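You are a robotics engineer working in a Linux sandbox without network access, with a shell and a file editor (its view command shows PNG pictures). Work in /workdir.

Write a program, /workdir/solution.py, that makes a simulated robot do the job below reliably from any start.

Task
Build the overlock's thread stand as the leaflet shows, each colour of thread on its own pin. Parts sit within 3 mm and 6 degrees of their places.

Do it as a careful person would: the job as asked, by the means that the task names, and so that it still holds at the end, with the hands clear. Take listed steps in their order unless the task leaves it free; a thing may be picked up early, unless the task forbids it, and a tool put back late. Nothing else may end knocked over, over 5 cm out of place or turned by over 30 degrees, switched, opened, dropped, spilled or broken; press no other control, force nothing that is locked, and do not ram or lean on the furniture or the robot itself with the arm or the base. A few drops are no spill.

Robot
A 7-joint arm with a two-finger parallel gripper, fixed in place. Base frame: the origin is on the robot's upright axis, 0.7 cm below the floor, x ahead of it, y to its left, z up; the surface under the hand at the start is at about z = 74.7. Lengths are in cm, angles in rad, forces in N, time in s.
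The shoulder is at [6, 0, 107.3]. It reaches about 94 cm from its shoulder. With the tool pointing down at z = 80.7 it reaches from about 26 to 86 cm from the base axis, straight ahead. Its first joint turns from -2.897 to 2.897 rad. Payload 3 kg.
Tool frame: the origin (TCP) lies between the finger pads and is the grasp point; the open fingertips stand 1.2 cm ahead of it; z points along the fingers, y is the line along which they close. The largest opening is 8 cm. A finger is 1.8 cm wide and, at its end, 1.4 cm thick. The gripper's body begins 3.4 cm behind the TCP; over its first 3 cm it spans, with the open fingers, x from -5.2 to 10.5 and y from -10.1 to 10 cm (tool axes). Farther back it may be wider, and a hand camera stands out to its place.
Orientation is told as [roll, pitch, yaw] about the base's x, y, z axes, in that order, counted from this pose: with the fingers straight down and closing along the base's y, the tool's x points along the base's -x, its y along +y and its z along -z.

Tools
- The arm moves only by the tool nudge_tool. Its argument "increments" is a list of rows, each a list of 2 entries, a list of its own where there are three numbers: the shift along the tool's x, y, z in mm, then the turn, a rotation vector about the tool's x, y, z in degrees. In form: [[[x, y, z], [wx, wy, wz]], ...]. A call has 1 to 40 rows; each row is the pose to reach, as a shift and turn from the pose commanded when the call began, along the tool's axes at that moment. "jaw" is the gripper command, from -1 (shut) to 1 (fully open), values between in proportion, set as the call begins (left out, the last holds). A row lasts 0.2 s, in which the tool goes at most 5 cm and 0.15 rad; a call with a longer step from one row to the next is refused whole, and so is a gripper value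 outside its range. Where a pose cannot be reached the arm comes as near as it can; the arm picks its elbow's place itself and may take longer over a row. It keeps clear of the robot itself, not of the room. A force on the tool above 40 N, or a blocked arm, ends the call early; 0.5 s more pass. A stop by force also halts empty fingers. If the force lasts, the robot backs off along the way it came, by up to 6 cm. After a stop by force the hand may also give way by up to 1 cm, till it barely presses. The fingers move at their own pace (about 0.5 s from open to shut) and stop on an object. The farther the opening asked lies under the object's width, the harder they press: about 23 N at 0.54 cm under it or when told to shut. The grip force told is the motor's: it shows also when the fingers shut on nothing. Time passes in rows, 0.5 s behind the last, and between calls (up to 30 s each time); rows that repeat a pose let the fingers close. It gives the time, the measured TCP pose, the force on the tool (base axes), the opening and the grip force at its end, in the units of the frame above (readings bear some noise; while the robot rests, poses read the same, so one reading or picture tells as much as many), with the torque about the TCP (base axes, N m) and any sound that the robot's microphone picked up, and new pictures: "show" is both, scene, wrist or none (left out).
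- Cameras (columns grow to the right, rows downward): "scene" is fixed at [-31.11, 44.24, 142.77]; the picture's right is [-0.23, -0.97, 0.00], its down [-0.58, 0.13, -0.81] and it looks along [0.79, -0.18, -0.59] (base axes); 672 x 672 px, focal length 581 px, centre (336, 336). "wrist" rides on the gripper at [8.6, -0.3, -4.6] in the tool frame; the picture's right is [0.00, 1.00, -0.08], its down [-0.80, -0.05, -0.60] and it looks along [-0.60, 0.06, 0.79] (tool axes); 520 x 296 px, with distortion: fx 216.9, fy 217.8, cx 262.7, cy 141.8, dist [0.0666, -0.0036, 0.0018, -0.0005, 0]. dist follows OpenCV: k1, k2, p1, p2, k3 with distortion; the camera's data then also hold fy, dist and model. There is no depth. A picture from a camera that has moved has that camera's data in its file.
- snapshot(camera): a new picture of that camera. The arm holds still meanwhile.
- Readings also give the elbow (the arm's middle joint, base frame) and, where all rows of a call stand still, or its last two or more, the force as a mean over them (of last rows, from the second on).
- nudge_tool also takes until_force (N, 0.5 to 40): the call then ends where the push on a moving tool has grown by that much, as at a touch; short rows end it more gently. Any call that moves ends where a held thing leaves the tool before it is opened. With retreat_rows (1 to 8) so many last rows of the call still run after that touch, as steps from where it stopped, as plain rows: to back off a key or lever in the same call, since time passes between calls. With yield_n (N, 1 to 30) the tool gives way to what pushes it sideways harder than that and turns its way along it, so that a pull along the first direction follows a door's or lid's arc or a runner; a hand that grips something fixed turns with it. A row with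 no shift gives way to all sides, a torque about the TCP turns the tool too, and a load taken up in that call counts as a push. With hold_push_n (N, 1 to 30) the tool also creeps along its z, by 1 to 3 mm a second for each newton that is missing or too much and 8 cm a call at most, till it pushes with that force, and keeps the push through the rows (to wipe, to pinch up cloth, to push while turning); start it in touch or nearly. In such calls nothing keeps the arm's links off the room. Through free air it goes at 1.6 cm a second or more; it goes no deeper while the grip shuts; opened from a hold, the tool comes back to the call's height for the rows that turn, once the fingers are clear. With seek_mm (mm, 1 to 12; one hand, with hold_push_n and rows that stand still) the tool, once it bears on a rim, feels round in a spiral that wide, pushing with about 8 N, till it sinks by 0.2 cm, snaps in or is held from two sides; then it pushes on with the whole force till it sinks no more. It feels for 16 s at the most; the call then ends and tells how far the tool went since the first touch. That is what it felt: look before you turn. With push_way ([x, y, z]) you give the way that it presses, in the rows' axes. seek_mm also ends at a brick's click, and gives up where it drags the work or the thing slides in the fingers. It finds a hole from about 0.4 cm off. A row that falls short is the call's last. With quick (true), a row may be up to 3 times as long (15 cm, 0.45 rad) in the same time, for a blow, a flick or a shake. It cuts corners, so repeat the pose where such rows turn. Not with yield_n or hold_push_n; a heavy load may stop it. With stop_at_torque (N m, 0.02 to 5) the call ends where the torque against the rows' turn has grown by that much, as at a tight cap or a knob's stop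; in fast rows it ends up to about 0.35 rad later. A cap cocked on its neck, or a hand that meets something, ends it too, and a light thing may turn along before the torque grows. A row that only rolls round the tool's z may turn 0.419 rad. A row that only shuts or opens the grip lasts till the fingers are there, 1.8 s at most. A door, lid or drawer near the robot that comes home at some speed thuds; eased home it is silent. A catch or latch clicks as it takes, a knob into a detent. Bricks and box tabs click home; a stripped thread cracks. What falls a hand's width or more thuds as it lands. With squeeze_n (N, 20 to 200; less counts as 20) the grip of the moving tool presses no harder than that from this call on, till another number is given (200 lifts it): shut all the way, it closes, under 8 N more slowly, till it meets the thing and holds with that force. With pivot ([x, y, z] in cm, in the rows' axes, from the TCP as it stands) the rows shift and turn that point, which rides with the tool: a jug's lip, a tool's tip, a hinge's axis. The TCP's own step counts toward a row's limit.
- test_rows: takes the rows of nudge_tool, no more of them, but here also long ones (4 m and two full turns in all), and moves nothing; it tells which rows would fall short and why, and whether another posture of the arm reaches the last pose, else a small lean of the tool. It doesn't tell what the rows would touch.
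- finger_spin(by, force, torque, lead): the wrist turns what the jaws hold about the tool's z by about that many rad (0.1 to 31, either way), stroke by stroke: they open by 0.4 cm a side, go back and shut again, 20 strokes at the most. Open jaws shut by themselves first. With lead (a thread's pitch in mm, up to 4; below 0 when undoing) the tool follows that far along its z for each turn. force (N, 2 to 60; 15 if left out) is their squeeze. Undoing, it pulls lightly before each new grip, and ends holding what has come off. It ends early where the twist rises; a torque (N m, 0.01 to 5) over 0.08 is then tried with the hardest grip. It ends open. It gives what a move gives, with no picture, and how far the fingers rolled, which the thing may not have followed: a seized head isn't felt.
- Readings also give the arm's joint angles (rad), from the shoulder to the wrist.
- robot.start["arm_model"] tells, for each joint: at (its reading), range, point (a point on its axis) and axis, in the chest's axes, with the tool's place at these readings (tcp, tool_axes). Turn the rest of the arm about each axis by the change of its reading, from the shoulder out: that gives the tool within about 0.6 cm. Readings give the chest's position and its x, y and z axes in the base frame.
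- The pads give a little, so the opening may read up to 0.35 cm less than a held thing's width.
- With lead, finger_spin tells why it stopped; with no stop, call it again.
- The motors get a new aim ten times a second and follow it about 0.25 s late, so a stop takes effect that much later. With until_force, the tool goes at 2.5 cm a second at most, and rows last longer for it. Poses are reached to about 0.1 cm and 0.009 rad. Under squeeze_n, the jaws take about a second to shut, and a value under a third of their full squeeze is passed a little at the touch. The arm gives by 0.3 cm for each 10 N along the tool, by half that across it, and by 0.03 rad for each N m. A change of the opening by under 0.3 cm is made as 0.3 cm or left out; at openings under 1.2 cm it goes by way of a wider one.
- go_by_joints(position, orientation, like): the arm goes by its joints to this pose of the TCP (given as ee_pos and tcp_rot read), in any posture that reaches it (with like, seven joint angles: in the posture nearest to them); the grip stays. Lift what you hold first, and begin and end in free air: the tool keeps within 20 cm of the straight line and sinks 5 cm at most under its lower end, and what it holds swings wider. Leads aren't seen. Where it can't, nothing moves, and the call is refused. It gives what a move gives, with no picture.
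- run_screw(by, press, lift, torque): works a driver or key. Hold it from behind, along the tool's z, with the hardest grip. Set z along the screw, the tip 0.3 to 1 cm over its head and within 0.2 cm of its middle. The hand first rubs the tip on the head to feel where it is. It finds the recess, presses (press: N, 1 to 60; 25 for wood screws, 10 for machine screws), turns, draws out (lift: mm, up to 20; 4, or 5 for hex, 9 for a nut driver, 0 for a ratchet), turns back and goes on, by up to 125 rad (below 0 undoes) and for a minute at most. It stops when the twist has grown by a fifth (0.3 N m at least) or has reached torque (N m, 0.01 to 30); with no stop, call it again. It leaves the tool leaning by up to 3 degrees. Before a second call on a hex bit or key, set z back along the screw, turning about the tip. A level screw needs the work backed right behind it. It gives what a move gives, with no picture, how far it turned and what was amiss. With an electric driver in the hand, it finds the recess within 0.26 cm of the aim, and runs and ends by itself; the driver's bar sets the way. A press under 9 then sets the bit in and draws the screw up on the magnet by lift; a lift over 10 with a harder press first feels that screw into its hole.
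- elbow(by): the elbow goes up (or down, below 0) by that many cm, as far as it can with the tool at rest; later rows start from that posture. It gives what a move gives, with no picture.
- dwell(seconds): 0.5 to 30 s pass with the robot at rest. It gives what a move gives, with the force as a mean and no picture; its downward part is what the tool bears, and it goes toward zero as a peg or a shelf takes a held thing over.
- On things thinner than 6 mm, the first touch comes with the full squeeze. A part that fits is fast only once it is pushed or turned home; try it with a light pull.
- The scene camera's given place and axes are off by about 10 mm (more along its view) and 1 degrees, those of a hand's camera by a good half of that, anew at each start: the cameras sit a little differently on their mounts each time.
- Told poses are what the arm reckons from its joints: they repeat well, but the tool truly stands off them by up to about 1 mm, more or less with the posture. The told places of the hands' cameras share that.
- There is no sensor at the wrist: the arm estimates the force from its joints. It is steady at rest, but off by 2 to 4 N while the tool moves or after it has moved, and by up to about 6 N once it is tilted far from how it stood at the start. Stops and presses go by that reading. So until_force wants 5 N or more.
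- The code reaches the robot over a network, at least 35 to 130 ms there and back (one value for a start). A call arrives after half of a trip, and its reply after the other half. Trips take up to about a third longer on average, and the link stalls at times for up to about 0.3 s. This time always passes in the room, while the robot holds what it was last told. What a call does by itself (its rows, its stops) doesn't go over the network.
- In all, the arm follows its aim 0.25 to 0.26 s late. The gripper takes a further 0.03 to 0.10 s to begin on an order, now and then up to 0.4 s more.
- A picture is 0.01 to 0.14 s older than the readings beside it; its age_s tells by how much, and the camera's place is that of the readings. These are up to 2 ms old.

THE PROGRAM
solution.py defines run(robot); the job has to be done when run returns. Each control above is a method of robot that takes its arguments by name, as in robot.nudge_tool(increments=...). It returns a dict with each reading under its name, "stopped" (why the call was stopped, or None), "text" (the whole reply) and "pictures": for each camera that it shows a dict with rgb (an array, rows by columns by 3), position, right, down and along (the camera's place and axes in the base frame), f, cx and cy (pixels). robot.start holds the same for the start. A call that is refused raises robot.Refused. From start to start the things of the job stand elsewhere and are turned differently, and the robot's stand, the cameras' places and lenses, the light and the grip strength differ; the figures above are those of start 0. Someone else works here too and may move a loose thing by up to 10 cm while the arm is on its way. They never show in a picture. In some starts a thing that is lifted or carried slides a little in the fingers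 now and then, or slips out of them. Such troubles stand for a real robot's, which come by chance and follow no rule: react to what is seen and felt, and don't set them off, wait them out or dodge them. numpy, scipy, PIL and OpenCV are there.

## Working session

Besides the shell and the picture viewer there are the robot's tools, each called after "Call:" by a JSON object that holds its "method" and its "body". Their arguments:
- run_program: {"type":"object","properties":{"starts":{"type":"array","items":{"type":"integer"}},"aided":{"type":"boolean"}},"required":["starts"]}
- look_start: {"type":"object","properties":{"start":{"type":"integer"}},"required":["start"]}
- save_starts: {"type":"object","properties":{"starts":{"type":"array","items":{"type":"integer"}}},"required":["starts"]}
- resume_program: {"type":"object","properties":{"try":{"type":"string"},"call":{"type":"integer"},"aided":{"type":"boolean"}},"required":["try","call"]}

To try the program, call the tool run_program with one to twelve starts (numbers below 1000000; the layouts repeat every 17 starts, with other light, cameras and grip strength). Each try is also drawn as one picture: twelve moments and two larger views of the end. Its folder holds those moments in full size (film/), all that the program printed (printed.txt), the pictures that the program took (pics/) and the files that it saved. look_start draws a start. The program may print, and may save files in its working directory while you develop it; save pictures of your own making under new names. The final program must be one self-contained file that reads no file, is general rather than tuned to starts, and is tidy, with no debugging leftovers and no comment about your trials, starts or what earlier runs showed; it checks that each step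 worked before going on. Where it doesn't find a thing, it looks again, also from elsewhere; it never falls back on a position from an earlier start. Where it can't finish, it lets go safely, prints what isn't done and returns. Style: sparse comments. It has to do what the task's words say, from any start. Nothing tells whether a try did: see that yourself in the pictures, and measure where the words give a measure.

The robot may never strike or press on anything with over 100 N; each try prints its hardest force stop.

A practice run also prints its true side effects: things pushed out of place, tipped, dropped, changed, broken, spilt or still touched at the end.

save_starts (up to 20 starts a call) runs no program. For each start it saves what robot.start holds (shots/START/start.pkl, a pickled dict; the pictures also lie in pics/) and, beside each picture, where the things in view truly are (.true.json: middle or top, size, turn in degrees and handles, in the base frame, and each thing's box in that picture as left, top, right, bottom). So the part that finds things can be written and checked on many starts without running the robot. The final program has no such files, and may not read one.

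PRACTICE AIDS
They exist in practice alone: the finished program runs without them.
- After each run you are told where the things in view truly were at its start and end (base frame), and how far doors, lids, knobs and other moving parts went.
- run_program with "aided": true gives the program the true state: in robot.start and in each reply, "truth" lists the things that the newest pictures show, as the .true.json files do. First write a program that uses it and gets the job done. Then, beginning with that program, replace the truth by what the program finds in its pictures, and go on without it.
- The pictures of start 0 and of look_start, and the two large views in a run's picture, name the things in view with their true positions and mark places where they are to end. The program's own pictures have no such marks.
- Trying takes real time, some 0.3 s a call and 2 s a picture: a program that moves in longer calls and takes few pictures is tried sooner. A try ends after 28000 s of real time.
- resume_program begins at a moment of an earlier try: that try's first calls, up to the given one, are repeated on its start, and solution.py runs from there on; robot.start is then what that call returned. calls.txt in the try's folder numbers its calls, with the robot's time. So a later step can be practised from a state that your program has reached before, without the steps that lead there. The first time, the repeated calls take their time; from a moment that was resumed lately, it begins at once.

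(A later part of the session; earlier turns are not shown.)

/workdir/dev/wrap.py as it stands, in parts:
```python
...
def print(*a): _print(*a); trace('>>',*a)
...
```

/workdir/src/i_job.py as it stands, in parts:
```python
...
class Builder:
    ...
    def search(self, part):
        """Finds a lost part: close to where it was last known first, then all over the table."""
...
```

```bash
cd /workdir; cat > dev/near.py <<'EOF'
# near.py RUNPREFIX : the near misses in the logs
import sys,glob,re,numpy as np
for f in sorted(sum([glob.glob(f'/workdir/runs/{p}*/log.txt') for p in sys.argv[1:]],[])):
    out=[]
    for l in open(f):
        l=l.strip(); m=re.search(r'err \[(.*?)\]',l); e=np.abs(np.array(m[1].split(),float)).max() if m else 0
        s=re.match(r'\d+ seen (\D+) ([\d.]+)',l); en=re.match(r'\d+ enter \D+? (-?[\d.]+)',l); g=re.match(r'\d+ grip \D+? (-?[\d.]+) ([\d.]+)',l); d=re.match(r'\d+ down .*?\[(.*?)\] ([\d.]+)',l)
        if s and (s[1]!='base' and .05<float(s[2])<.45 or s[1]=='base' and float(s[2])>.33 and e>.2) or ' hold ' in l and e>.27 or en and float(en[1])>.2 or g and (abs(float(g[1]))>.25) or d and (abs(float(d[1].split()[2]))>.25 or float(d[2])>.05) or re.search('STOP|REFUS|TROUBLE|Trying|SHOVE|Error',l) and 'as asked' not in l:
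            out.append(l[:125])
    print(f[14:-8],'\n   '.join(['']+out))
EOF
python dev/near.py 026
```

```text
026_start129 
   96 enter dish 0.73 [-2.8  0.2  5.7] [0. 0. 0.]
   100 enter dish 0.72 [0.4 0.7 1.8] [0.07 0.   0.  ]
   150 enter dish 0.71 [-0.3  0.5  2.6] [0. 0. 0.]
   179 enter adapter 0.7 [0.4 0.5 1.6] [0. 0. 0.]
   229 enter adapter 0.69 [ 0.8 -0.3  1.1] [0. 0. 0.]
   256 enter adapter 0.64 [-3.6  1.2 12.2] [0. 0. 0.]
026_start138 
   166 enter adapter 0.66 [-1.1 -1.7  0.6] [0. 0. 0.]
   194 enter adapter 0.63 [-0.1 -0.4 -0.5] [0. 0. 0.]
026_start139 
   94 enter dish 0.71 [-0.2 -2.   2.9] [0. 0. 0.]
   121 enter dish 0.73 [-0.7 -0.1  3.2] [0. 0. 0.]
   331 STOP the held thing left the tool; the commanded pose is now the measured one
   331 >> TROUBLE the arm was held up
026_start140 
   72 seen base 0.57 [-0.01  0.  ] | err [ 0.1  -0.24  0.  ] tilt 0.0/0 yaw -0.3
   100 seen base 0.43 [0.03 0.03] | err [ 0.13 -0.21  0.  ] tilt 0.0/0 yaw -0.2
   123 seen base 0.54 [-0.07 -0.08] | err [ 0.06 -0.29  0.  ] tilt 0.0/0 yaw 0.1
   126 enter dish 0.69 [1.2 0.2 0.9] [0. 0. 0.]
   135 seen base 0.52 [-0.    0.02] | err [ 0.05 -0.28  0.  ] tilt 0.0/0 yaw 0.6
   153 seen base 0.53 [ 0.12 -0.05] | err [ 0.18 -0.34  0.  ] tilt 0.0/0 yaw 0.2
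   177 seen base 0.52 [-0.07  0.11] | err [ 0.1  -0.23  0.  ] tilt 0.0/0 yaw 0.2
   201 seen base 0.45 [0.03 0.01] | err [ 0.13 -0.23  0.  ] tilt 0.0/0 yaw -0.2
   224 seen base 0.48 [ 0.04 -0.05] | err [ 0.18 -0.28  0.  ] tilt 0.0/0 yaw -0.1
   227 enter adapter 0.65 [ 1.  -0.1 -1.1] [0. 0. 0.]
   234 seen base 0.44 [0.16 0.01] | err [ 0.34 -0.27  0.  ] tilt 0.0/0 yaw -0.7
   251 seen base 0.51 [ 0.01 -0.04] | err [ 0.19 -0.32  0.  ] tilt 0.0/0 yaw -0.1
   269 grip white cone -3.93 1.0 tilt 0
   271 >> TROUBLE the grip on the white cone failed
   322 seen base 0.58 [ 0.04 -0.05] | err [ 0.15 -0.23  0.  ] tilt 0.0/0 yaw -0.2
   328 seen base 0.4 [0.08 0.07] | err [ 0.23 -0.17  0.  ] tilt 0.0/0 yaw -0.6
   343 seen base 0.6 [-0.04  0.01] | err [ 0.11 -0.23  0.  ] tilt 0.0/0 yaw -0.5
   349 seen base 0.68 [-0.04 -0.03] | err [ 0.07 -0.26  0.  ] tilt 0.0/0 yaw -0.6
   366 seen base 0.51 [-0.03 -0.02] | err [ 0.09 -0.25  0.  ] tilt 0.0/0 yaw -0.5
   372 seen base 0.49 [-0.02 -0.05] | err [ 0.06 -0.3   0.  ] tilt 0.0/0 yaw -0.7
   394 seen base 0.51 [0.06 0.  ] | err [ 0.14 -0.25  0.  ] tilt 0.0/0 yaw -0.4
   404 seen base 0.51 [-0.02 -0.02] | err [ 0.12 -0.27  0.  ] tilt 0.0/0 yaw 0.0
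   421 seen base 0.4 [ 0.   -0.04] | err [ 0.14 -0.29  0.  ] tilt 0.0/0 yaw -0.3
   431 seen base 0.45 [ 0.01 -0.03] | err [ 0.15 -0.32  0.  ] tilt 0.0/0 yaw 0.2
026_start141 
   71 enter dish 0.77 [-0.3 -1.6  1.6] [0. 0. 0.]
   98 enter dish 0.71 [ 0.4 -0.5 -0.2] [0. 0. 0.]
   219 enter adapter 0.62 [-0.8 -0.2  1. ] [0. 0. 0.]
026_start142 
   72 enter dish 0.79 [0.1 0.2 0.1] [0. 0. 0.]
   79 down dish 2.77 [0.02 0.01 0.03] 0.057 [-3.8 -0.6  1.2]
   147 enter dish 0.73 [ 0.8 -0.3  1.9] [0. 0. 0.]
   246 enter adapter 0.66 [0.4 0.2 0.1] [0. 0. 0.]
026_start143 
   73 enter dish 0.73 [-0.2 -1.9  2.1] [0. 0. 0.]
   103 down dish 2.93 [-0.    0.16 -0.05] 0.174 [0.6 0.6 1.1]
   134 enter dish 0.71 [ 0.6 -0.9  1.2] [0. 0. 0.]
   161 enter dish 0.73 [0.2 0.4 1.8] [0. 0. 0.]
   214 enter adapter 0.65 [0.7 0.6 1.1] [0. 0. 0.]
   397 STOP stopped in row 5: the held thing left the tool; the commanded pose is now the measured one
   397 >> TROUBLE the arm was held up
026_start144 
   86 grip dish 2.0 2.4 tilt 0
   88 >> TROUBLE the grip on the dish failed
   135 enter dish 0.73 [2.6 0.5 0.2] [0. 0. 0.]
   160 seen base 0.47 [0.23 0.31] | err [0.25 0.22 0.14] tilt 0.0/0 yaw 0.2
   165 enter dish 0.95 [-1.1  0.5  2.2] [0. 0. 0.]
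   169 enter dish 0.97 [-1.9 -3.5  3.4] [0.07 0.   0.  ]
   173 enter dish 1.0 [-0.3  0.6  0.6] [-0.03  0.06  0.  ]
   177 enter dish 0.98 [1.7 0.8 1.3] [-0.04 -0.06  0.  ]
   181 enter dish 1.01 [ 1.7 -1.   0. ] [-0.15 -0.   -0.  ]
   185 enter dish 0.97 [ 0.7 -0.4  1.6] [ 0.07 -0.13 -0.  ]
   186 >> TROUBLE the arm was held up
   187 >> Trying again, as the arm was held up.
   215 enter dish 0.86 [0.9 0.  0.5] [0. 0. 0.]
   219 enter dish 0.77 [1.8 0.4 0.5] [0.07 0.   0.  ]
   248 enter adapter 0.79 [-0.5 -0.9  0.9] [0. 0. 0.]
   252 enter adapter 0.68 [0.5 1.3 1.2] [0.07 0.   0.  ]
   283 enter adapter 0.73 [-1.1 -1.5 11.7] [0. 0. 0.]
   287 enter adapter 0.61 [1.5 0.2 1.2] [0.07 0.   0.  ]
   307 STOP stopped in row 8: the held thing left the tool; the commanded pose is now the measured one
   307 >> TROUBLE the arm was held up
   326 STOP stopped in row 8: the held thing left the tool; the commanded pose is now the measured one
   326 >> TROUBLE the arm was held up
   352 enter adapter 0.67 [2.3 0.5 1.3] [0. 0. 0.]
   379 enter adapter 0.71 [-2.5 -0.6 11.8] [0. 0. 0.]
   383 enter adapter 0.58 [1.3 1.8 0.8] [0.07 0.   0.  ]
   387 enter adapter 0.55 [0.9 1.3 2.4] [-0.03  0.06  0.  ]
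   394 down adapter 0.75 [-0.14  0.11  4.36] 0.009 [1.3 0.8 1.2]
   440 STOP stopped in row 5: the held thing left the tool; the commanded pose is now the measured one
   440 >> TROUBLE the arm was held up
026_start145 
   72 enter dish 0.73 [-0.2 -0.2  1.1] [0. 0. 0.]
026_start146 
   71 enter dish 0.69 [ 0.9  0.1 -0.3] [0. 0. 0.]
   78 hold dish 0.26 0.38 47 0.51 SLID 6 | err [ 0.12 -0.08  0.3 ] tilt 0.6/4
   98 enter dish 0.76 [ 1.2 -0.2 -0.1] [0. 0. 0.]
   102 enter dish 0.66 [-0.1  0.1 -2.5] [0.07 0.   0.  ]
   131 enter dish 0.74 [-0.2 -0.6 -1.8] [0. 0. 0.]
   158 enter dish 0.79 [ 1.  -0.1 -2.2] [0. 0. 0.]
   187 enter adapter 0.71 [ 1.1  0.8 -1.1] [0. 0. 0.]
   237 enter adapter 0.64 [-3.9 -3.2  7.9] [0. 0. 0.]
   385 down mast 0.0 [-0.02 -0.02 -0.33] 0.004 [ 0.1  0.9 -1.1]
026_start147 
   108 grip dish -5.93 2.5 tilt 0
   110 >> TROUBLE the grip on the dish failed
   179 enter adapter 0.72 [-0.8 -1.2  0.5] [0. 0. 0.]
026_start148 
   20 REFUSED go_by_joints it found no way there; nothing moved
```

```bash
cd /workdir && cat dev/final.sh && wc -l src/*.py
```

```text
#!/bin/bash
# the stripped build
cd /workdir; cat src/*.py | grep -v '# DEV$' | python -c "
import sys,re
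s=sys.stdin.read()
s=s.replace('''        except Trouble as trouble:
            if self.still_held():''','''        except Trouble:
            if self.still_held():''')
s=re.sub(r'\n{4,}','\n\n\n',s)
open('solution.py','w').write(s)"
python -m py_compile solution.py; wc -l solution.py; grep -n 'trace\|DEV\|truth' solution.py; awk 'length>120{print FNR": "length}' solution.py | tr '\n' ' '; python -m pyflakes solution.py 2>/dev/null
   90 src/a_head.py
   71 src/b_chain.py
  164 src/c_shapes.py
   84 src/d_dims.py
  274 src/e_view.py
  414 src/f_find.py
   94 src/g_arm.py
  219 src/h_plan.py
  603 src/i_job.py
 2013 total
```

```bash
cd /workdir && cat src/i_job.py
```

```text
# ---------------------------------------------------------------- the job

# The table's nominal height; the true one is measured from the pictures.
TABLE_GUESS = 74.7
MOST_MOVES, MOST_BUMPS = 45, 3
GAP = 0.6
LEAN = 0.33
FEELERS = [np.zeros(3), *circle(0.07, 0, count=3), *-circle(0.15, 0, count=3), *circle(0.27, 0, count=6)]
STEPS = {DISH: "dishes", ADAPTER: "adapters", CONE: "cones", MAST: "mast", GUIDE: "guide arm"}


def seats_on(base):
    def pins(height, slide):
        return [Seat(base, upright((*pin, height)), PIN_TOP - height, slide) for pin in PINS]

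    return {DISH: pins(PLATE_TOP, 4), ADAPTER: pins(PLATE_TOP + DISH_FLOOR, 4), CONE: pins(PLATE_TOP + DISH_FLOOR, 2),
            MAST: [Seat(base, upright((*SOCKET, PLATE_TOP)), SOCKET_TOP - PLATE_TOP, square=0.7)],
            GUIDE: [Seat(base, upright((*SOCKET, PLATE_TOP + MAST_SHOULDER)), MAST_TOP - MAST_SHOULDER, square=-0.45)]}


class Builder:
    def __init__(self, robot):
        self.arm, self.bench = Arm(robot), None
        self.held = self.hold = self.first_hold = self.width = self.loaded = None
        self.base = self.threads = None
        self.seats, self.mounted, self.lost, self.unmoved = {}, {}, [], set()
        scene = robot.start["pictures"]["scene"]
        eye, along = np.array(scene["position"]), np.array(scene["along"])
        self.centre = eye + along * (TABLE_GUESS - eye[2]) / along[2]

    # -- getting about

    def room(self, *without):
        if self.bench is None:
            return Room(self.arm, TABLE_GUESS + 30)
        things = [part for part in self.bench.parts if part not in (*without, self.held)]
        things += map(self.bench.dropped, self.lost)
        return Room(self.arm, self.bench.table).plus(*things)

    def bearing(self, point):
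        return np.arctan2(*(point - self.arm.chain.shoulder)[1::-1])

    def above(self, stop, rise):
        pose = shifted(stop.pose, UP * rise)
        return Stop(0, pose, self.arm.chain.solve([stop.q], pose[None])[0][0])

    def travel(self, stop):
        arm, room = self.arm, self.room()
        if distance(arm.aim, stop.pose) > 2.5 or np.abs(arm.q - stop.q).max() > 0.3:
            boxes = room.boxes(arm.opening)
            if self.held:
                load = carry(inverse(self.hold), self.held.shape.cloud * self.held.scale)
                boxes.append((load.min(0), load.max(0), 0.3))
            up, across = room.route(Stop(0, arm.aim, arm.q), stop, boxes)
            if distance(arm.aim, up.pose) > 0.3:
                arm.line(up.pose, 3.0)
            arm.swing(across.q)
        if distance(arm.aim, stop.pose) > 0.01 or angle_between(arm.aim, stop.pose) > 0.002:
            arm.line(stop.pose)

    def look_at(self, point, heading, tilt, height):
        """A picture of a point from a height over it, with the hand about so as the room allows."""
        poses = np.array([tool_pose(point, heading + turn, tilt + lean)
                          for turn in np.radians(range(0, 360, 30)) for lean in (0, -0.3, 0.3)])
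        sight = poses[:, :3, :3] @ self.arm.sight
        poses = shifted(poses, sight * height / np.minimum(sight[:, 2:], -0.3) - poses[:, :3, :3] @ self.arm.camera)
        wish = 4 * angle_between(poses[0], poses) ** 2
        for rise in (0, 6, 12):
            q, cost = self.room().rate(shifted(poses, UP * rise), 12, 3)
            i = (cost + wish).argmin()
            if np.isinf(cost[i]):
                continue
            try:
                self.travel(Stop(0, shifted(poses[i], UP * rise), q[i]))
            except Trouble:
                if self.arm.stopped:
                    raise
            return [self.look()]
        return []

    def look(self):
        view = self.arm.look()
        if self.held:
            self.check_hold(view)
            view.load = self.held.at(self.held.pose)
        return view

    # -- finding the things

    def sweep(self, aside=0.0):
        arm, views = self.arm, []
        for radius, heading, tilt, bearings in ((50, np.pi, 0.4, (-52, -26, 0, 26, 52)),
                                                (92, np.pi, -0.2, (40, 13, -13, -40)),
                                                (72, -1.0, 0.5, (-28, 0, 28))):
            for bearing in self.bearing(self.centre) + aside + np.radians(bearings):
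                point = carry(upright([*arm.chain.shoulder[:2], TABLE_GUESS], bearing), (radius, 0, 0))
                views += self.look_at(point, bearing + heading, tilt, 40 + 10 * tilt)
        return views

    def explore(self):
        arm = self.arm
        arm.rise(max(TABLE_GUESS + 36 - arm.aim[2, 3], 0), 3.0)
        views, missing = [], "everything"
        for aside in (0, 0.25, -0.25):
            views += self.sweep(aside)
            try:
                bench = Bench(views, self.centre)
            except Trouble:
                continue
            missing = ", ".join(map(str, bench.take_stock(views, self.bearing(self.centre) - np.pi / 2)))
            if not missing:
                break
        else:
            raise Trouble(f"not found: {missing}")
        self.bench, self.base = bench, bench.all(BASE)[0]
        for turn in (-1.6, 2.6):
            views += self.look_at(self.base.middle(), self.bearing(self.base.middle()) + turn, 0.0, 18)
        bench.calibrate([part for part in bench.parts if part.shape is not LEAFLET], views, 2)
        self.threads = self.read(views)

    def read(self, views):
        eye = self.arm.chain.shoulder
        for turn in (0, 0.4, -0.4, 0):
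            leaflets = [leaflet for leaflet in self.bench.all(LEAFLET) if leaflet.local(eye)[1] < 0]
            for leaflet in sorted(leaflets, key=lambda leaflet: distance(leaflet.pose, self.base.pose)):
                point = leaflet.world(carry(PAGE, PAGE_CONES.mean((0, 1))))
                views += self.look_at(point, yaw_of(leaflet.pose) - np.pi / 2 + turn, -0.2, 18)
                threads = read_leaflet(leaflet, views)
                if threads:
                    return threads
            views += self.sweep(turn / 3) if turn else []
            self.bench.find_leaflets(self.bench.survey(views), self.bearing(self.centre) - np.pi / 2)
        raise Trouble("the leaflet can't be read")

    def refit(self, part, view, spread):
        """How well a view bears out a part within about `spread` of where it was, and its pose there."""
        before = part.pose
        turn = spread / 2 if part.shape is MAST and part.stands() else spread / np.ptp(part.shape.cloud, axis=0).max()
        credit = self.bench.credit(part, [view], freedom=(spread, spread, 0, 0, 0, turn, 0), slide=3 + int(8 * spread))
        trace("seen", part, round(credit, 2), (part.pose - before)[:2, 3], check=part)  # DEV
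        pose, part.pose = part.pose, before
        return credit, pose

    def riders(self, part):
        return self.mounted if part is self.base else ()

    def vouched_for(self, part, view):
        """Whether a view plainly shows one of the things that are mounted on a part."""
        return any(self.refit(rider, view, 0.1)[0] > 2 * SURE for rider in self.riders(part))

    def seen(self, part, view, spread):
        credit, pose = self.refit(part, view, spread)
        if credit > SURE:
            self.relocate(part, pose)
        return credit > SURE or self.vouched_for(part, view)

    def gone(self, part, view):
        """Whether a part should show plainly in a view and doesn't."""
        sighting = Sighting(part, view, self.bench.parts)
        plain = sighting.share > 0.7 or len(sighting.edges) > 50
        return plain and self.refit(part, view, 0.3)[0] < 0.7 * SURE and not self.vouched_for(part, view)

    def confirm(self, part, view, spread=0.2):
        """Whether a part is where it should be; if the view doesn't show that, others are taken."""
        point = part.middle()
        more = (self.look_at(point, self.bearing(point) + turn, tilt, 25) for turn, tilt in ((np.pi, 0.3), (-1.2, 0.1)))
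        return any(self.seen(part, view, spread) for views in itertools.chain([[view]], more) for view in views)

    def expect(self, part, view, spread=0.2):
        """Counts a part as lost unless it is seen, or a search has just found it in this very place."""
        if not self.confirm(part, view, spread) and part not in self.unmoved:
            self.miss(part)
        self.unmoved.discard(part)

    def relocate(self, part, pose):
        for rider in self.riders(part):
            rider.pose = pose @ inverse(part.pose) @ rider.pose
        part.pose = pose

    def loose(self):
        return [part for part in self.bench.parts if part.shape.grips and part not in self.mounted]

    def miss(self, part):
        print(f"The {part} has to be found again.")
        self.bench.parts.remove(part)
        self.mounted.pop(part, None)
        self.lost.append(part)

    def look_round(self, point, turns, height):
        return [view for turn in turns for view in self.look_at(point, self.bearing(point) + turn, 0.25, height)]

    def review(self, views, sure):
        """Notes which of the loose parts close by have gone."""
        for part in self.loose():
            near = [view for view in best_views(part, views, 3) if np.linalg.norm(part.middle() - view.eye) < 35]
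            if near and part not in (self.held, sure) and all(self.gone(part, view) for view in near):
                self.miss(part)

    def search(self, part):
        """Finds a lost part: close to where it was last known first, then all over the table."""
        bench, views, before, riders = self.bench, [], part.pose, self.riders(part)
        around = np.append(part.middle()[:2], bench.table)
        for turns, aside in (((np.pi, -2.0, -0.8), 0), ((0.5, 2.2), 0), ((), 0), ((), 0.25)):
            views += self.look_round(around, turns, 30 + part.shape.height / 3) if turns else self.sweep(aside)
            if not views:
                continue
            pose = bench.find_again(part, bench.survey(views, around, 30) if turns else bench.survey(views), riders)
            for _ in range(3):
                if pose is None or pose[2, 2] > 0.9999:
                    break
                part.pose = pose
                close = self.look_round(part.middle(), (-0.5, -1.8, np.pi, 1.8), 22)
                views += close
                pose = bench.find_again(part, bench.survey(close or views, part.middle(), 15), riders)
                if pose is not None and np.linalg.norm(part.at(pose).middle() - part.middle()) < 5:
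                    break
            if pose is not None:
                bench.parts.append(part)
                self.lost.remove(part)
                self.relocate(part, pose)
                if distance(pose, before) < 0.3:
                    self.unmoved.add(part)
                return self.review(views, part)
        raise DeadEnd(f"the {part} is nowhere to be seen")

    def find_lost(self):
        while self.lost:
            self.search(self.lost[0])

    # -- handling

    def pick(self, grasp):
        """Takes a part; tells False if that has to be planned anew as things lie elsewhere."""
        arm, part = self.arm, grasp.part
        planned = part.pose
        self.travel(self.above(grasp.stop, HOVER))
        arm.jaws(grasp.opening)
        view = self.look()
        self.expect(part, view, 0.6)
        self.review([view], part)
        if self.lost or distance(part.pose, planned) > 0.6 or angle_between(part.pose, planned) > 0.1:
            return False
        self.travel(self.above(grasp.stop._replace(pose=part.pose @ inverse(planned) @ grasp.stop.pose), HOVER))
        hover = arm.aim
        width = grasp.grip.width * part.scale
        if arm.feel(HOVER, 0.5, 12) < 0.3:
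            arm.jaws(0)
        trace("grip", part, round(arm.opening - width, 2), round(grasp.cost, 1), "tilt", round(np.degrees(np.arcsin(arm.pose[2, 0]))))  # DEV
        if not -0.7 < arm.opening - width < 0.4:
            arm.jaws(grasp.opening)
            arm.line(hover)
            raise Trouble(f"the grip on the {part} failed")
        hold = inverse(part.pose) @ arm.pose
        off_centre = carry(inverse(hold), np.array(grasp.grip.point) * part.scale)[1]
        self.held, self.width, self.loaded = part, width, part.shape is GUIDE or not part.stands()
        self.hold = self.first_hold = hold @ rigid((0, off_centre, 0))
        self.mounted.pop(part, None)
        for leaner in itertools.filterfalse(self.bench.rests, part.neighbours(self.loose(), 2)):
            self.miss(leaner)
        arm.line(hover, 1.0)
        return True

    def check_hold(self, view):
        """Measures how the held part sits in the fingers: it may have slid down, or turned under a load."""
        part, tool = self.held, view.tool
        if self.arm.opening < self.width / 2:
            raise Trouble("the grip was lost")
        others, last = [self.base, *self.mounted], tool @ inverse(self.hold)
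        sighting = Sighting(part.at(last), view, others)
        count = max(len(sighting.edges), 12)

        def guess(pose, doubt, freedom=(0.05, 0.04, 0.05, 0.003, 0.004, 0.003, 0), slide=0):
            trial = part.at(pose)
            fit(trial, [view], others, freedom, tool, slide)
            values = Sighting(trial, view, others, 1.5).agreement()
            return values.sum() / max(len(values), count) - doubt, trial.pose

        guesses = [guess(tool @ inverse(self.first_hold), 0)]
        was_up = last[:3, :3] @ part.pose[2, :3]
        ups = [UP] if was_up[2] > 0.8 else [UP, unit(UP + was_up), was_up]
        for up, drop in itertools.product(ups, np.arange(-0.9, 3.4, 0.15)):
            guesses.append(guess(shifted(last, -up * drop), (2.5 + 0.3 * abs(drop)) / count))
        for turn in np.arange(-0.6, 0.61, 0.1) if self.loaded and sighting.share * count > 10 else ():
            turned = tool @ rigid(turn=(0, turn, 0)) @ inverse(self.hold)
            guesses.append(guess(turned, 0.18 + 2 / count, (0.3, 0.04, 0.3, 0.005, 0.06, 0.005, 0), 14))
        best = np.argmax([credit for credit, _ in guesses])
        part.pose = guesses[best][1]
        trace("hold", part, round(guesses[0][0], 2), round(guesses[best][0], 2), count, round(sighting.share, 2), "SLID" * bool(best), best, check=part)  # DEV
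        self.hold = inverse(part.pose) @ tool
        if best:
            self.first_hold = self.hold

    def seated(self, seat, tool):
        """Of the tool's poses that have the held part on its seat, the one that is turned most like this."""
        poses = seat.pose @ self.held.shape.spins @ self.hold
        return poses[angle_between(tool, poses).argmin()]

    def aligned(self, seat, rise=0.0):
        return shifted(self.seated(seat, self.arm.aim), UP * rise)

    def approach(self, seat):
        """Brings the held part over its seat with both freshly measured; tells how far it is to slide."""
        arm, part = self.arm, self.held
        for attempt in range(5):
            turns = angle_between(arm.aim, seat.pose @ part.shape.spins @ self.hold)
            stop = self.room().landing(part, self.hold, self.width, seat, 0.3 * (turns > 0.13))
            if np.isinf(stop.cost):
                raise Trouble(f"there is no room to set the {part} down")
            short = round(distance(stop.pose, self.seated(seat, stop.pose)), 2)
            self.travel(self.above(stop, seat.depth - short + 4))
            view = self.look()
            if seat.carrier and not attempt:
                self.expect(seat.carrier, view)
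            if seat.carrier in self.lost:
                raise Trouble(f"the {seat.carrier} was not seen")
            aligned = self.aligned(seat, seat.depth + 4)
            if distance(aligned, arm.aim) < 0.3 and angle_between(aligned, arm.aim) < 0.05:
                return short
        raise Trouble(f"the {part} won't come into line")

    def hover(self, seat, aside):
        """Holds the part just over its seat's mouth."""
        for _ in range(4):
            self.arm.line(shifted(self.aligned(seat, seat.depth + GAP), aside), 0.8)
            self.look()
            if distance(shifted(self.aligned(seat, seat.depth + GAP), aside), self.arm.aim) < 0.08:
                break

    def lean_in(self, seat):
        """Starts a square joint: a corner goes in first, is drawn against the walls and is set upright."""
        arm, room = self.arm, self.room()
        mouth = shifted(arm.aim, -UP * GAP)
        ways = circle(1, 0, count=8)[1::2] @ seat.pose[:3, :3].T
        poses = np.array([seat.tipped(mouth, way, LEAN) for way in ways])
        q, reached = arm.chain.solve([arm.q] * len(ways), poses, 12)
        reached &= room.slack(poses, room.boxes(arm.opening)[:-4]).min(1) > 0
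        if not reached.any():
            return arm.feel(GAP, 0.2, 8)
        way = ways[np.where(reached, arm.chain.strain(q) + ways @ seat.pose[:3, 1], np.inf).argmin()]
        # The mast's top gives way by its play, so the guide arm has to be drawn farther.
        first, last = (-0.3, 0.3) if seat.square > 0 else (0.3, -0.75)
        arm.path([shifted(seat.tipped(mouth, way, share * LEAN), UP * GAP + share * first * way)
                  for share in np.linspace(0.1, 1, 10)])
        sunk = 0.5 - arm.feel(GAP + 0.5, 0.08, 7)
        trace("lean", way, round(sunk, 2), arm.force, bool(arm.stopped))  # DEV
        stages = np.vstack([np.linspace((LEAN, first), (LEAN, last), 9), np.linspace((LEAN, last), (0, last), 15)])
        arm.path([shifted(seat.tipped(mouth, way, angle), draw * way - UP * sunk) for angle, draw in stages])

    def enter(self, seat, feeler):
        """Starts the held part on its seat; tells whether it went in."""
        arm = self.arm
        self.hover(seat, feeler)
        mouth, self.loaded = arm.aim[2, 3] - GAP, True
        if seat.square:
            self.lean_in(seat)
        stir = 0.12 if feeler.any() and not seat.square else 0
        stuck = arm.feel(arm.aim[2, 3] - mouth + 1.0, 0.06 if stir else 0.2, 12, stir)
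        trace("enter", self.held, round(stuck, 2), arm.force, feeler)  # DEV
        if stuck < 0.3 and seat.square:
            arm.line(self.aligned(seat, self.height(seat)), 0.1)
        return stuck < 0.3

    def height(self, seat):
        return self.arm.aim[2, 3] - self.aligned(seat)[2, 3]

    def sink(self, seat, short):
        """Takes the held part down till it is `short` of its seat; tells whether it got there."""
        arm, leeway = self.arm, 0.3 + 0.05 * self.held.shape.height
        if self.height(seat) - short > 0.5:
            arm.feel(self.height(seat) - short - 0.3, 0.5, 14)
        arm.feel(np.clip(self.height(seat) - short, 0, 1) + (0.05 if short else leeway + 0.25), 0.12, 7)
        view = self.look()
        goal = self.aligned(seat, short)
        trace("down", self.held, round(short, 2), (arm.pose - goal)[:3, 3], round(angle_between(arm.pose, goal), 3), arm.force)  # DEV
        there = abs(arm.pose[2, 3] - goal[2, 3]) < leeway and angle_between(arm.pose, goal) < 0.12
        return there and not (seat.carrier and self.gone(seat.carrier, view))

    def put(self, seat):
        arm = self.arm
        short = self.approach(seat)
        for feeler in FEELERS if seat.carrier else FEELERS[:3]:
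            entered = not seat.carrier or self.enter(seat, feeler)
            if entered and self.sink(seat, short):
                arm.rise(arm.pose[2, 3] - arm.aim[2, 3] - 0.05, 0.2)
                return self.let_go(seat.pose, max(seat.depth - short + 3, 7))
            arm.rise(max(seat.depth + GAP - self.height(seat), 0.3), 0.5)
            if entered:
                short = self.approach(seat)
        if seat.carrier:
            raise Trouble(f"the {self.held} won't go onto its place")
        self.lay_down()

    def lay_down(self):
        """Lowers the held part till it bears on something, and lets go."""
        self.arm.feel(self.arm.aim[2, 3] - self.bench.table, 0.6, 8)
        self.let_go(self.arm.pose @ inverse(self.hold), 7)

    def let_go(self, pose, rise):
        self.held.pose, self.held = pose, None
        self.arm.jaws(self.width + 1.2)
        self.arm.rise(rise)

    def move(self, grasp):
        """Takes a part to its seat; tells whether it is seen there afterwards."""
        part = grasp.part
        try:
            if not self.pick(grasp):
                return False
            self.put(grasp.seat)
        except Trouble as trouble:
            trace(">> TROUBLE", trouble)  # DEV
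            if self.still_held():
                raise
            if np.linalg.norm((part.pose - grasp.seat.pose)[:2, 3]) > 1:
                self.miss(part)
                return False
            part.pose = grasp.seat.pose
        if part.shape is GUIDE and grasp.seat.carrier:
            part.pose = part.pose @ SAG
        self.expect(part, self.look())
        return part not in self.lost

    def still_held(self):
        if self.held:
            self.arm.jaws(0)
            if self.arm.opening < self.width / 2:
                print(f"The {self.held} has slipped out.")
                self.let_go(self.arm.pose @ inverse(self.hold), 0)
        return self.held is not None

    # -- making room

    def parkings(self, part, seat=None, room=None):
        """Ways to move a part to a clear spot from which it can go on to its seat, or at least be stood up."""
        room = room or self.room(part)
        for clearing in room.clearings(part, self.bench.spots) if np.isfinite(room.grasp(part).cost) else ():
            parked, grasp = part.at(clearing.pose), room.grasp(part, clearing)
            onward = seat if parked.stands() else next(room.clearings(parked, self.bench.spots), None)
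            if np.isfinite(grasp.cost) and np.isfinite(room.grasp(parked, onward).cost):
                yield grasp

    def uncovered(self):
        """The parts that have nothing mounted over them."""
        covered = [part for part, later in itertools.combinations(self.mounted, 2)
                   if np.linalg.norm((part.pose - later.pose)[:2, 3]) < 2]
        return [part for part in self.bench.parts if part.shape.grips and part not in covered]

    def blockers(self, part, seat):
        """The fewest parts that have to go before a part can be parked; loose and low ones come first."""
        near = part.neighbours(self.uncovered(), 25)
        near.sort(key=lambda other: (other in self.mounted, other.shape.height))
        if not any(self.parkings(part, seat, self.room(part, *near))):
            return []
        for other in near[::-1]:
            if any(self.parkings(part, seat, self.room(part, *near).plus(other))):
                near.remove(other)
        return near

    def sidings(self, blocker, part, seat, blockers):
        """Ways to park one of a part's blockers out of its way."""
        for grasp in self.parkings(blocker):
            if any(self.parkings(part, seat, self.room(part, *blockers).plus(blocker.at(grasp.seat.pose)))):
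                yield grasp

    def move_first(self, grasps):
        self.find_lost()
        return any(map(self.move, itertools.islice(grasps, 1)))

    def make_room(self, seats):
        """Brings one of the parts to where it is easy to take, moves aside what is in its way, or pushes it free."""
        for part, seat in seats.items():
            for grasp in self.parkings(part, seat):
                return self.move(grasp)
        for part, seat in seats.items():
            blockers = self.blockers(part, seat)
            if not self.mounted.keys() & blockers:
                for blocker in blockers:
                    for grasp in self.sidings(blocker, part, seat, blockers):
                        return self.move(grasp)
            elif any(self.sidings(blockers[0], part, seat, blockers)):
                # What comes off the stand is put back next, so the part has to be got out now.
                moves = [self.sidings(blocker, part, seat, blockers[i:]) for i, blocker in enumerate(blockers)]
                return all(map(self.move_first, moves + [self.parkings(part, seat)]))
        for part in seats:
            for shift in self.bench.openings(part):
                stop = self.room(part).stroke(part, shift)
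                if np.isfinite(stop.cost):
                    return self.shove(part, stop, shift)
        raise DeadEnd(f"the {part} can't be reached")

    def shove(self, part, stop, shift):
        arm = self.arm
        trace(">> SHOVE", part, shift, round(stop.cost, 1), stop.pose[:3, 2], check=part)  # DEV
        self.travel(self.above(stop, HOVER))
        arm.jaws(0)
        if arm.feel(HOVER, 0.5, 8) < 0.3:
            arm.feel(np.linalg.norm(shift), 0.3, 8, way=unit(shift))
            arm.line(shifted(arm.aim, -0.5 * unit(shift)))
        arm.rise(stop.pose[2, 3] + HOVER - arm.aim[2, 3])
        self.miss(part)

    def set_down(self):
        """Puts whatever is still held on a clear spot of the table."""
        if self.still_held():
            part, room = self.held, self.room()
            for seat in room.clearings(part, self.bench.spots):
                if np.isfinite(room.landing(part, self.hold, self.width, seat).cost):
                    return self.put(seat)
            raise Trouble(f"there is no room for the {part}")

    def withdraw(self):
        """Leaves the hand empty and high over the table."""
        arm = self.arm
        try:
            self.set_down()
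        except Trouble:
            if self.still_held():
                self.lay_down()
        room, here = self.room(), Stop(0, arm.aim, arm.q)
        for height in (40, 32, 24, 16):
            top = room.lifted(here, TABLE_GUESS + height, room.boxes(arm.opening))
            if top:
                return arm.line(top.pose)

    # -- building

    def install(self, seats):
        """Puts the easiest of some parts on its seat, or prepares for that."""
        best = None
        for part in sorted(seats, key=lambda part: np.linalg.norm(part.middle() - self.arm.chain.shoulder)):
            if best is None or best.cost > 3.5:
                grasp = self.room(part).grasp(part, seats[part])
                best = grasp if best is None or grasp.cost < best.cost else best
        if np.isinf(best.cost):
            self.make_room(seats)
        elif self.move(best):
            self.mounted[best.part] = best.seat

    def hemmed_in(self, seats):
        """Those of some parts that would be harder to take once the others are on their seats."""
        room, hemmed = self.room(*seats), {}
        for part, seat in seats.items():
            later = room.plus(*(other.at(seats[other].pose) for other in seats if other is not part))
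            if later.grasp(part).cost > room.grasp(part).cost + 1:
                hemmed[part] = seat
        return hemmed

    def free_seats(self, shape):
        return [seat for seat in self.seats[shape] if seat not in self.mounted.values()]

    def undone(self):
        return [shape for shape in STEPS if not self.seats or self.free_seats(shape)]

    def next_seats(self):
        """The parts of which one is to go on next, each with its seat."""
        shape = self.undone()[0]
        parts = [part for part in self.loose() if part.shape is shape]
        if shape is not CONE:
            return dict.fromkeys(parts, self.free_seats(shape)[0])
        seats = {cone: self.seats[CONE][self.threads.index(cone.colour)] for cone in parts}
        return self.hemmed_in(seats) or seats

    def build(self):
        self.explore()
        print("The leaflet shows:", ", ".join(self.threads))
        self.seats = seats_on(self.base)
        for _ in range(MOST_MOVES):
            if self.arm.bumps > MOST_BUMPS:
                raise DeadEnd("the arm keeps meeting something")
            try:
                self.set_down()
                self.find_lost()
                if not self.undone():
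                    return self.inspect()
                self.install(self.next_seats())
            except Trouble as trouble:
                print(f"Trying again, as {trouble}.")
        raise DeadEnd("it took too many tries")

    def inspect(self):
        """A last look at the parts that can still be seen."""
        point = self.base.middle()
        views = self.look_at(point, self.bearing(point) + np.pi, 0.3, 36) or [self.look()]
        for part in list(self.mounted):
            if part.shape in (CONE, GUIDE) and not self.confirm(part, views[0]):
                del self.mounted[part]
        if self.undone():
            raise DeadEnd("not everything has stayed in its place")


def run(robot):
    builder = Builder(robot)
    try:
        builder.build()
        print("The thread stand is built.")
    except (Trouble, DeadEnd) as trouble:
        print(f"Stopped, as {trouble}. Not done: {', '.join(map(STEPS.get, builder.undone()))}.")
    try:
        builder.withdraw()
    except Trouble as trouble:
        print(f"The hand may not be clear, as {trouble}.")
```

```bash
cd /workdir && bash dev/final.sh && cp solution.py bak/solution_027.py && cp -r src bak/src_c9 && df -h /workdir | tail -1 && du -sh runs
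```

```text
1997 solution.py
```

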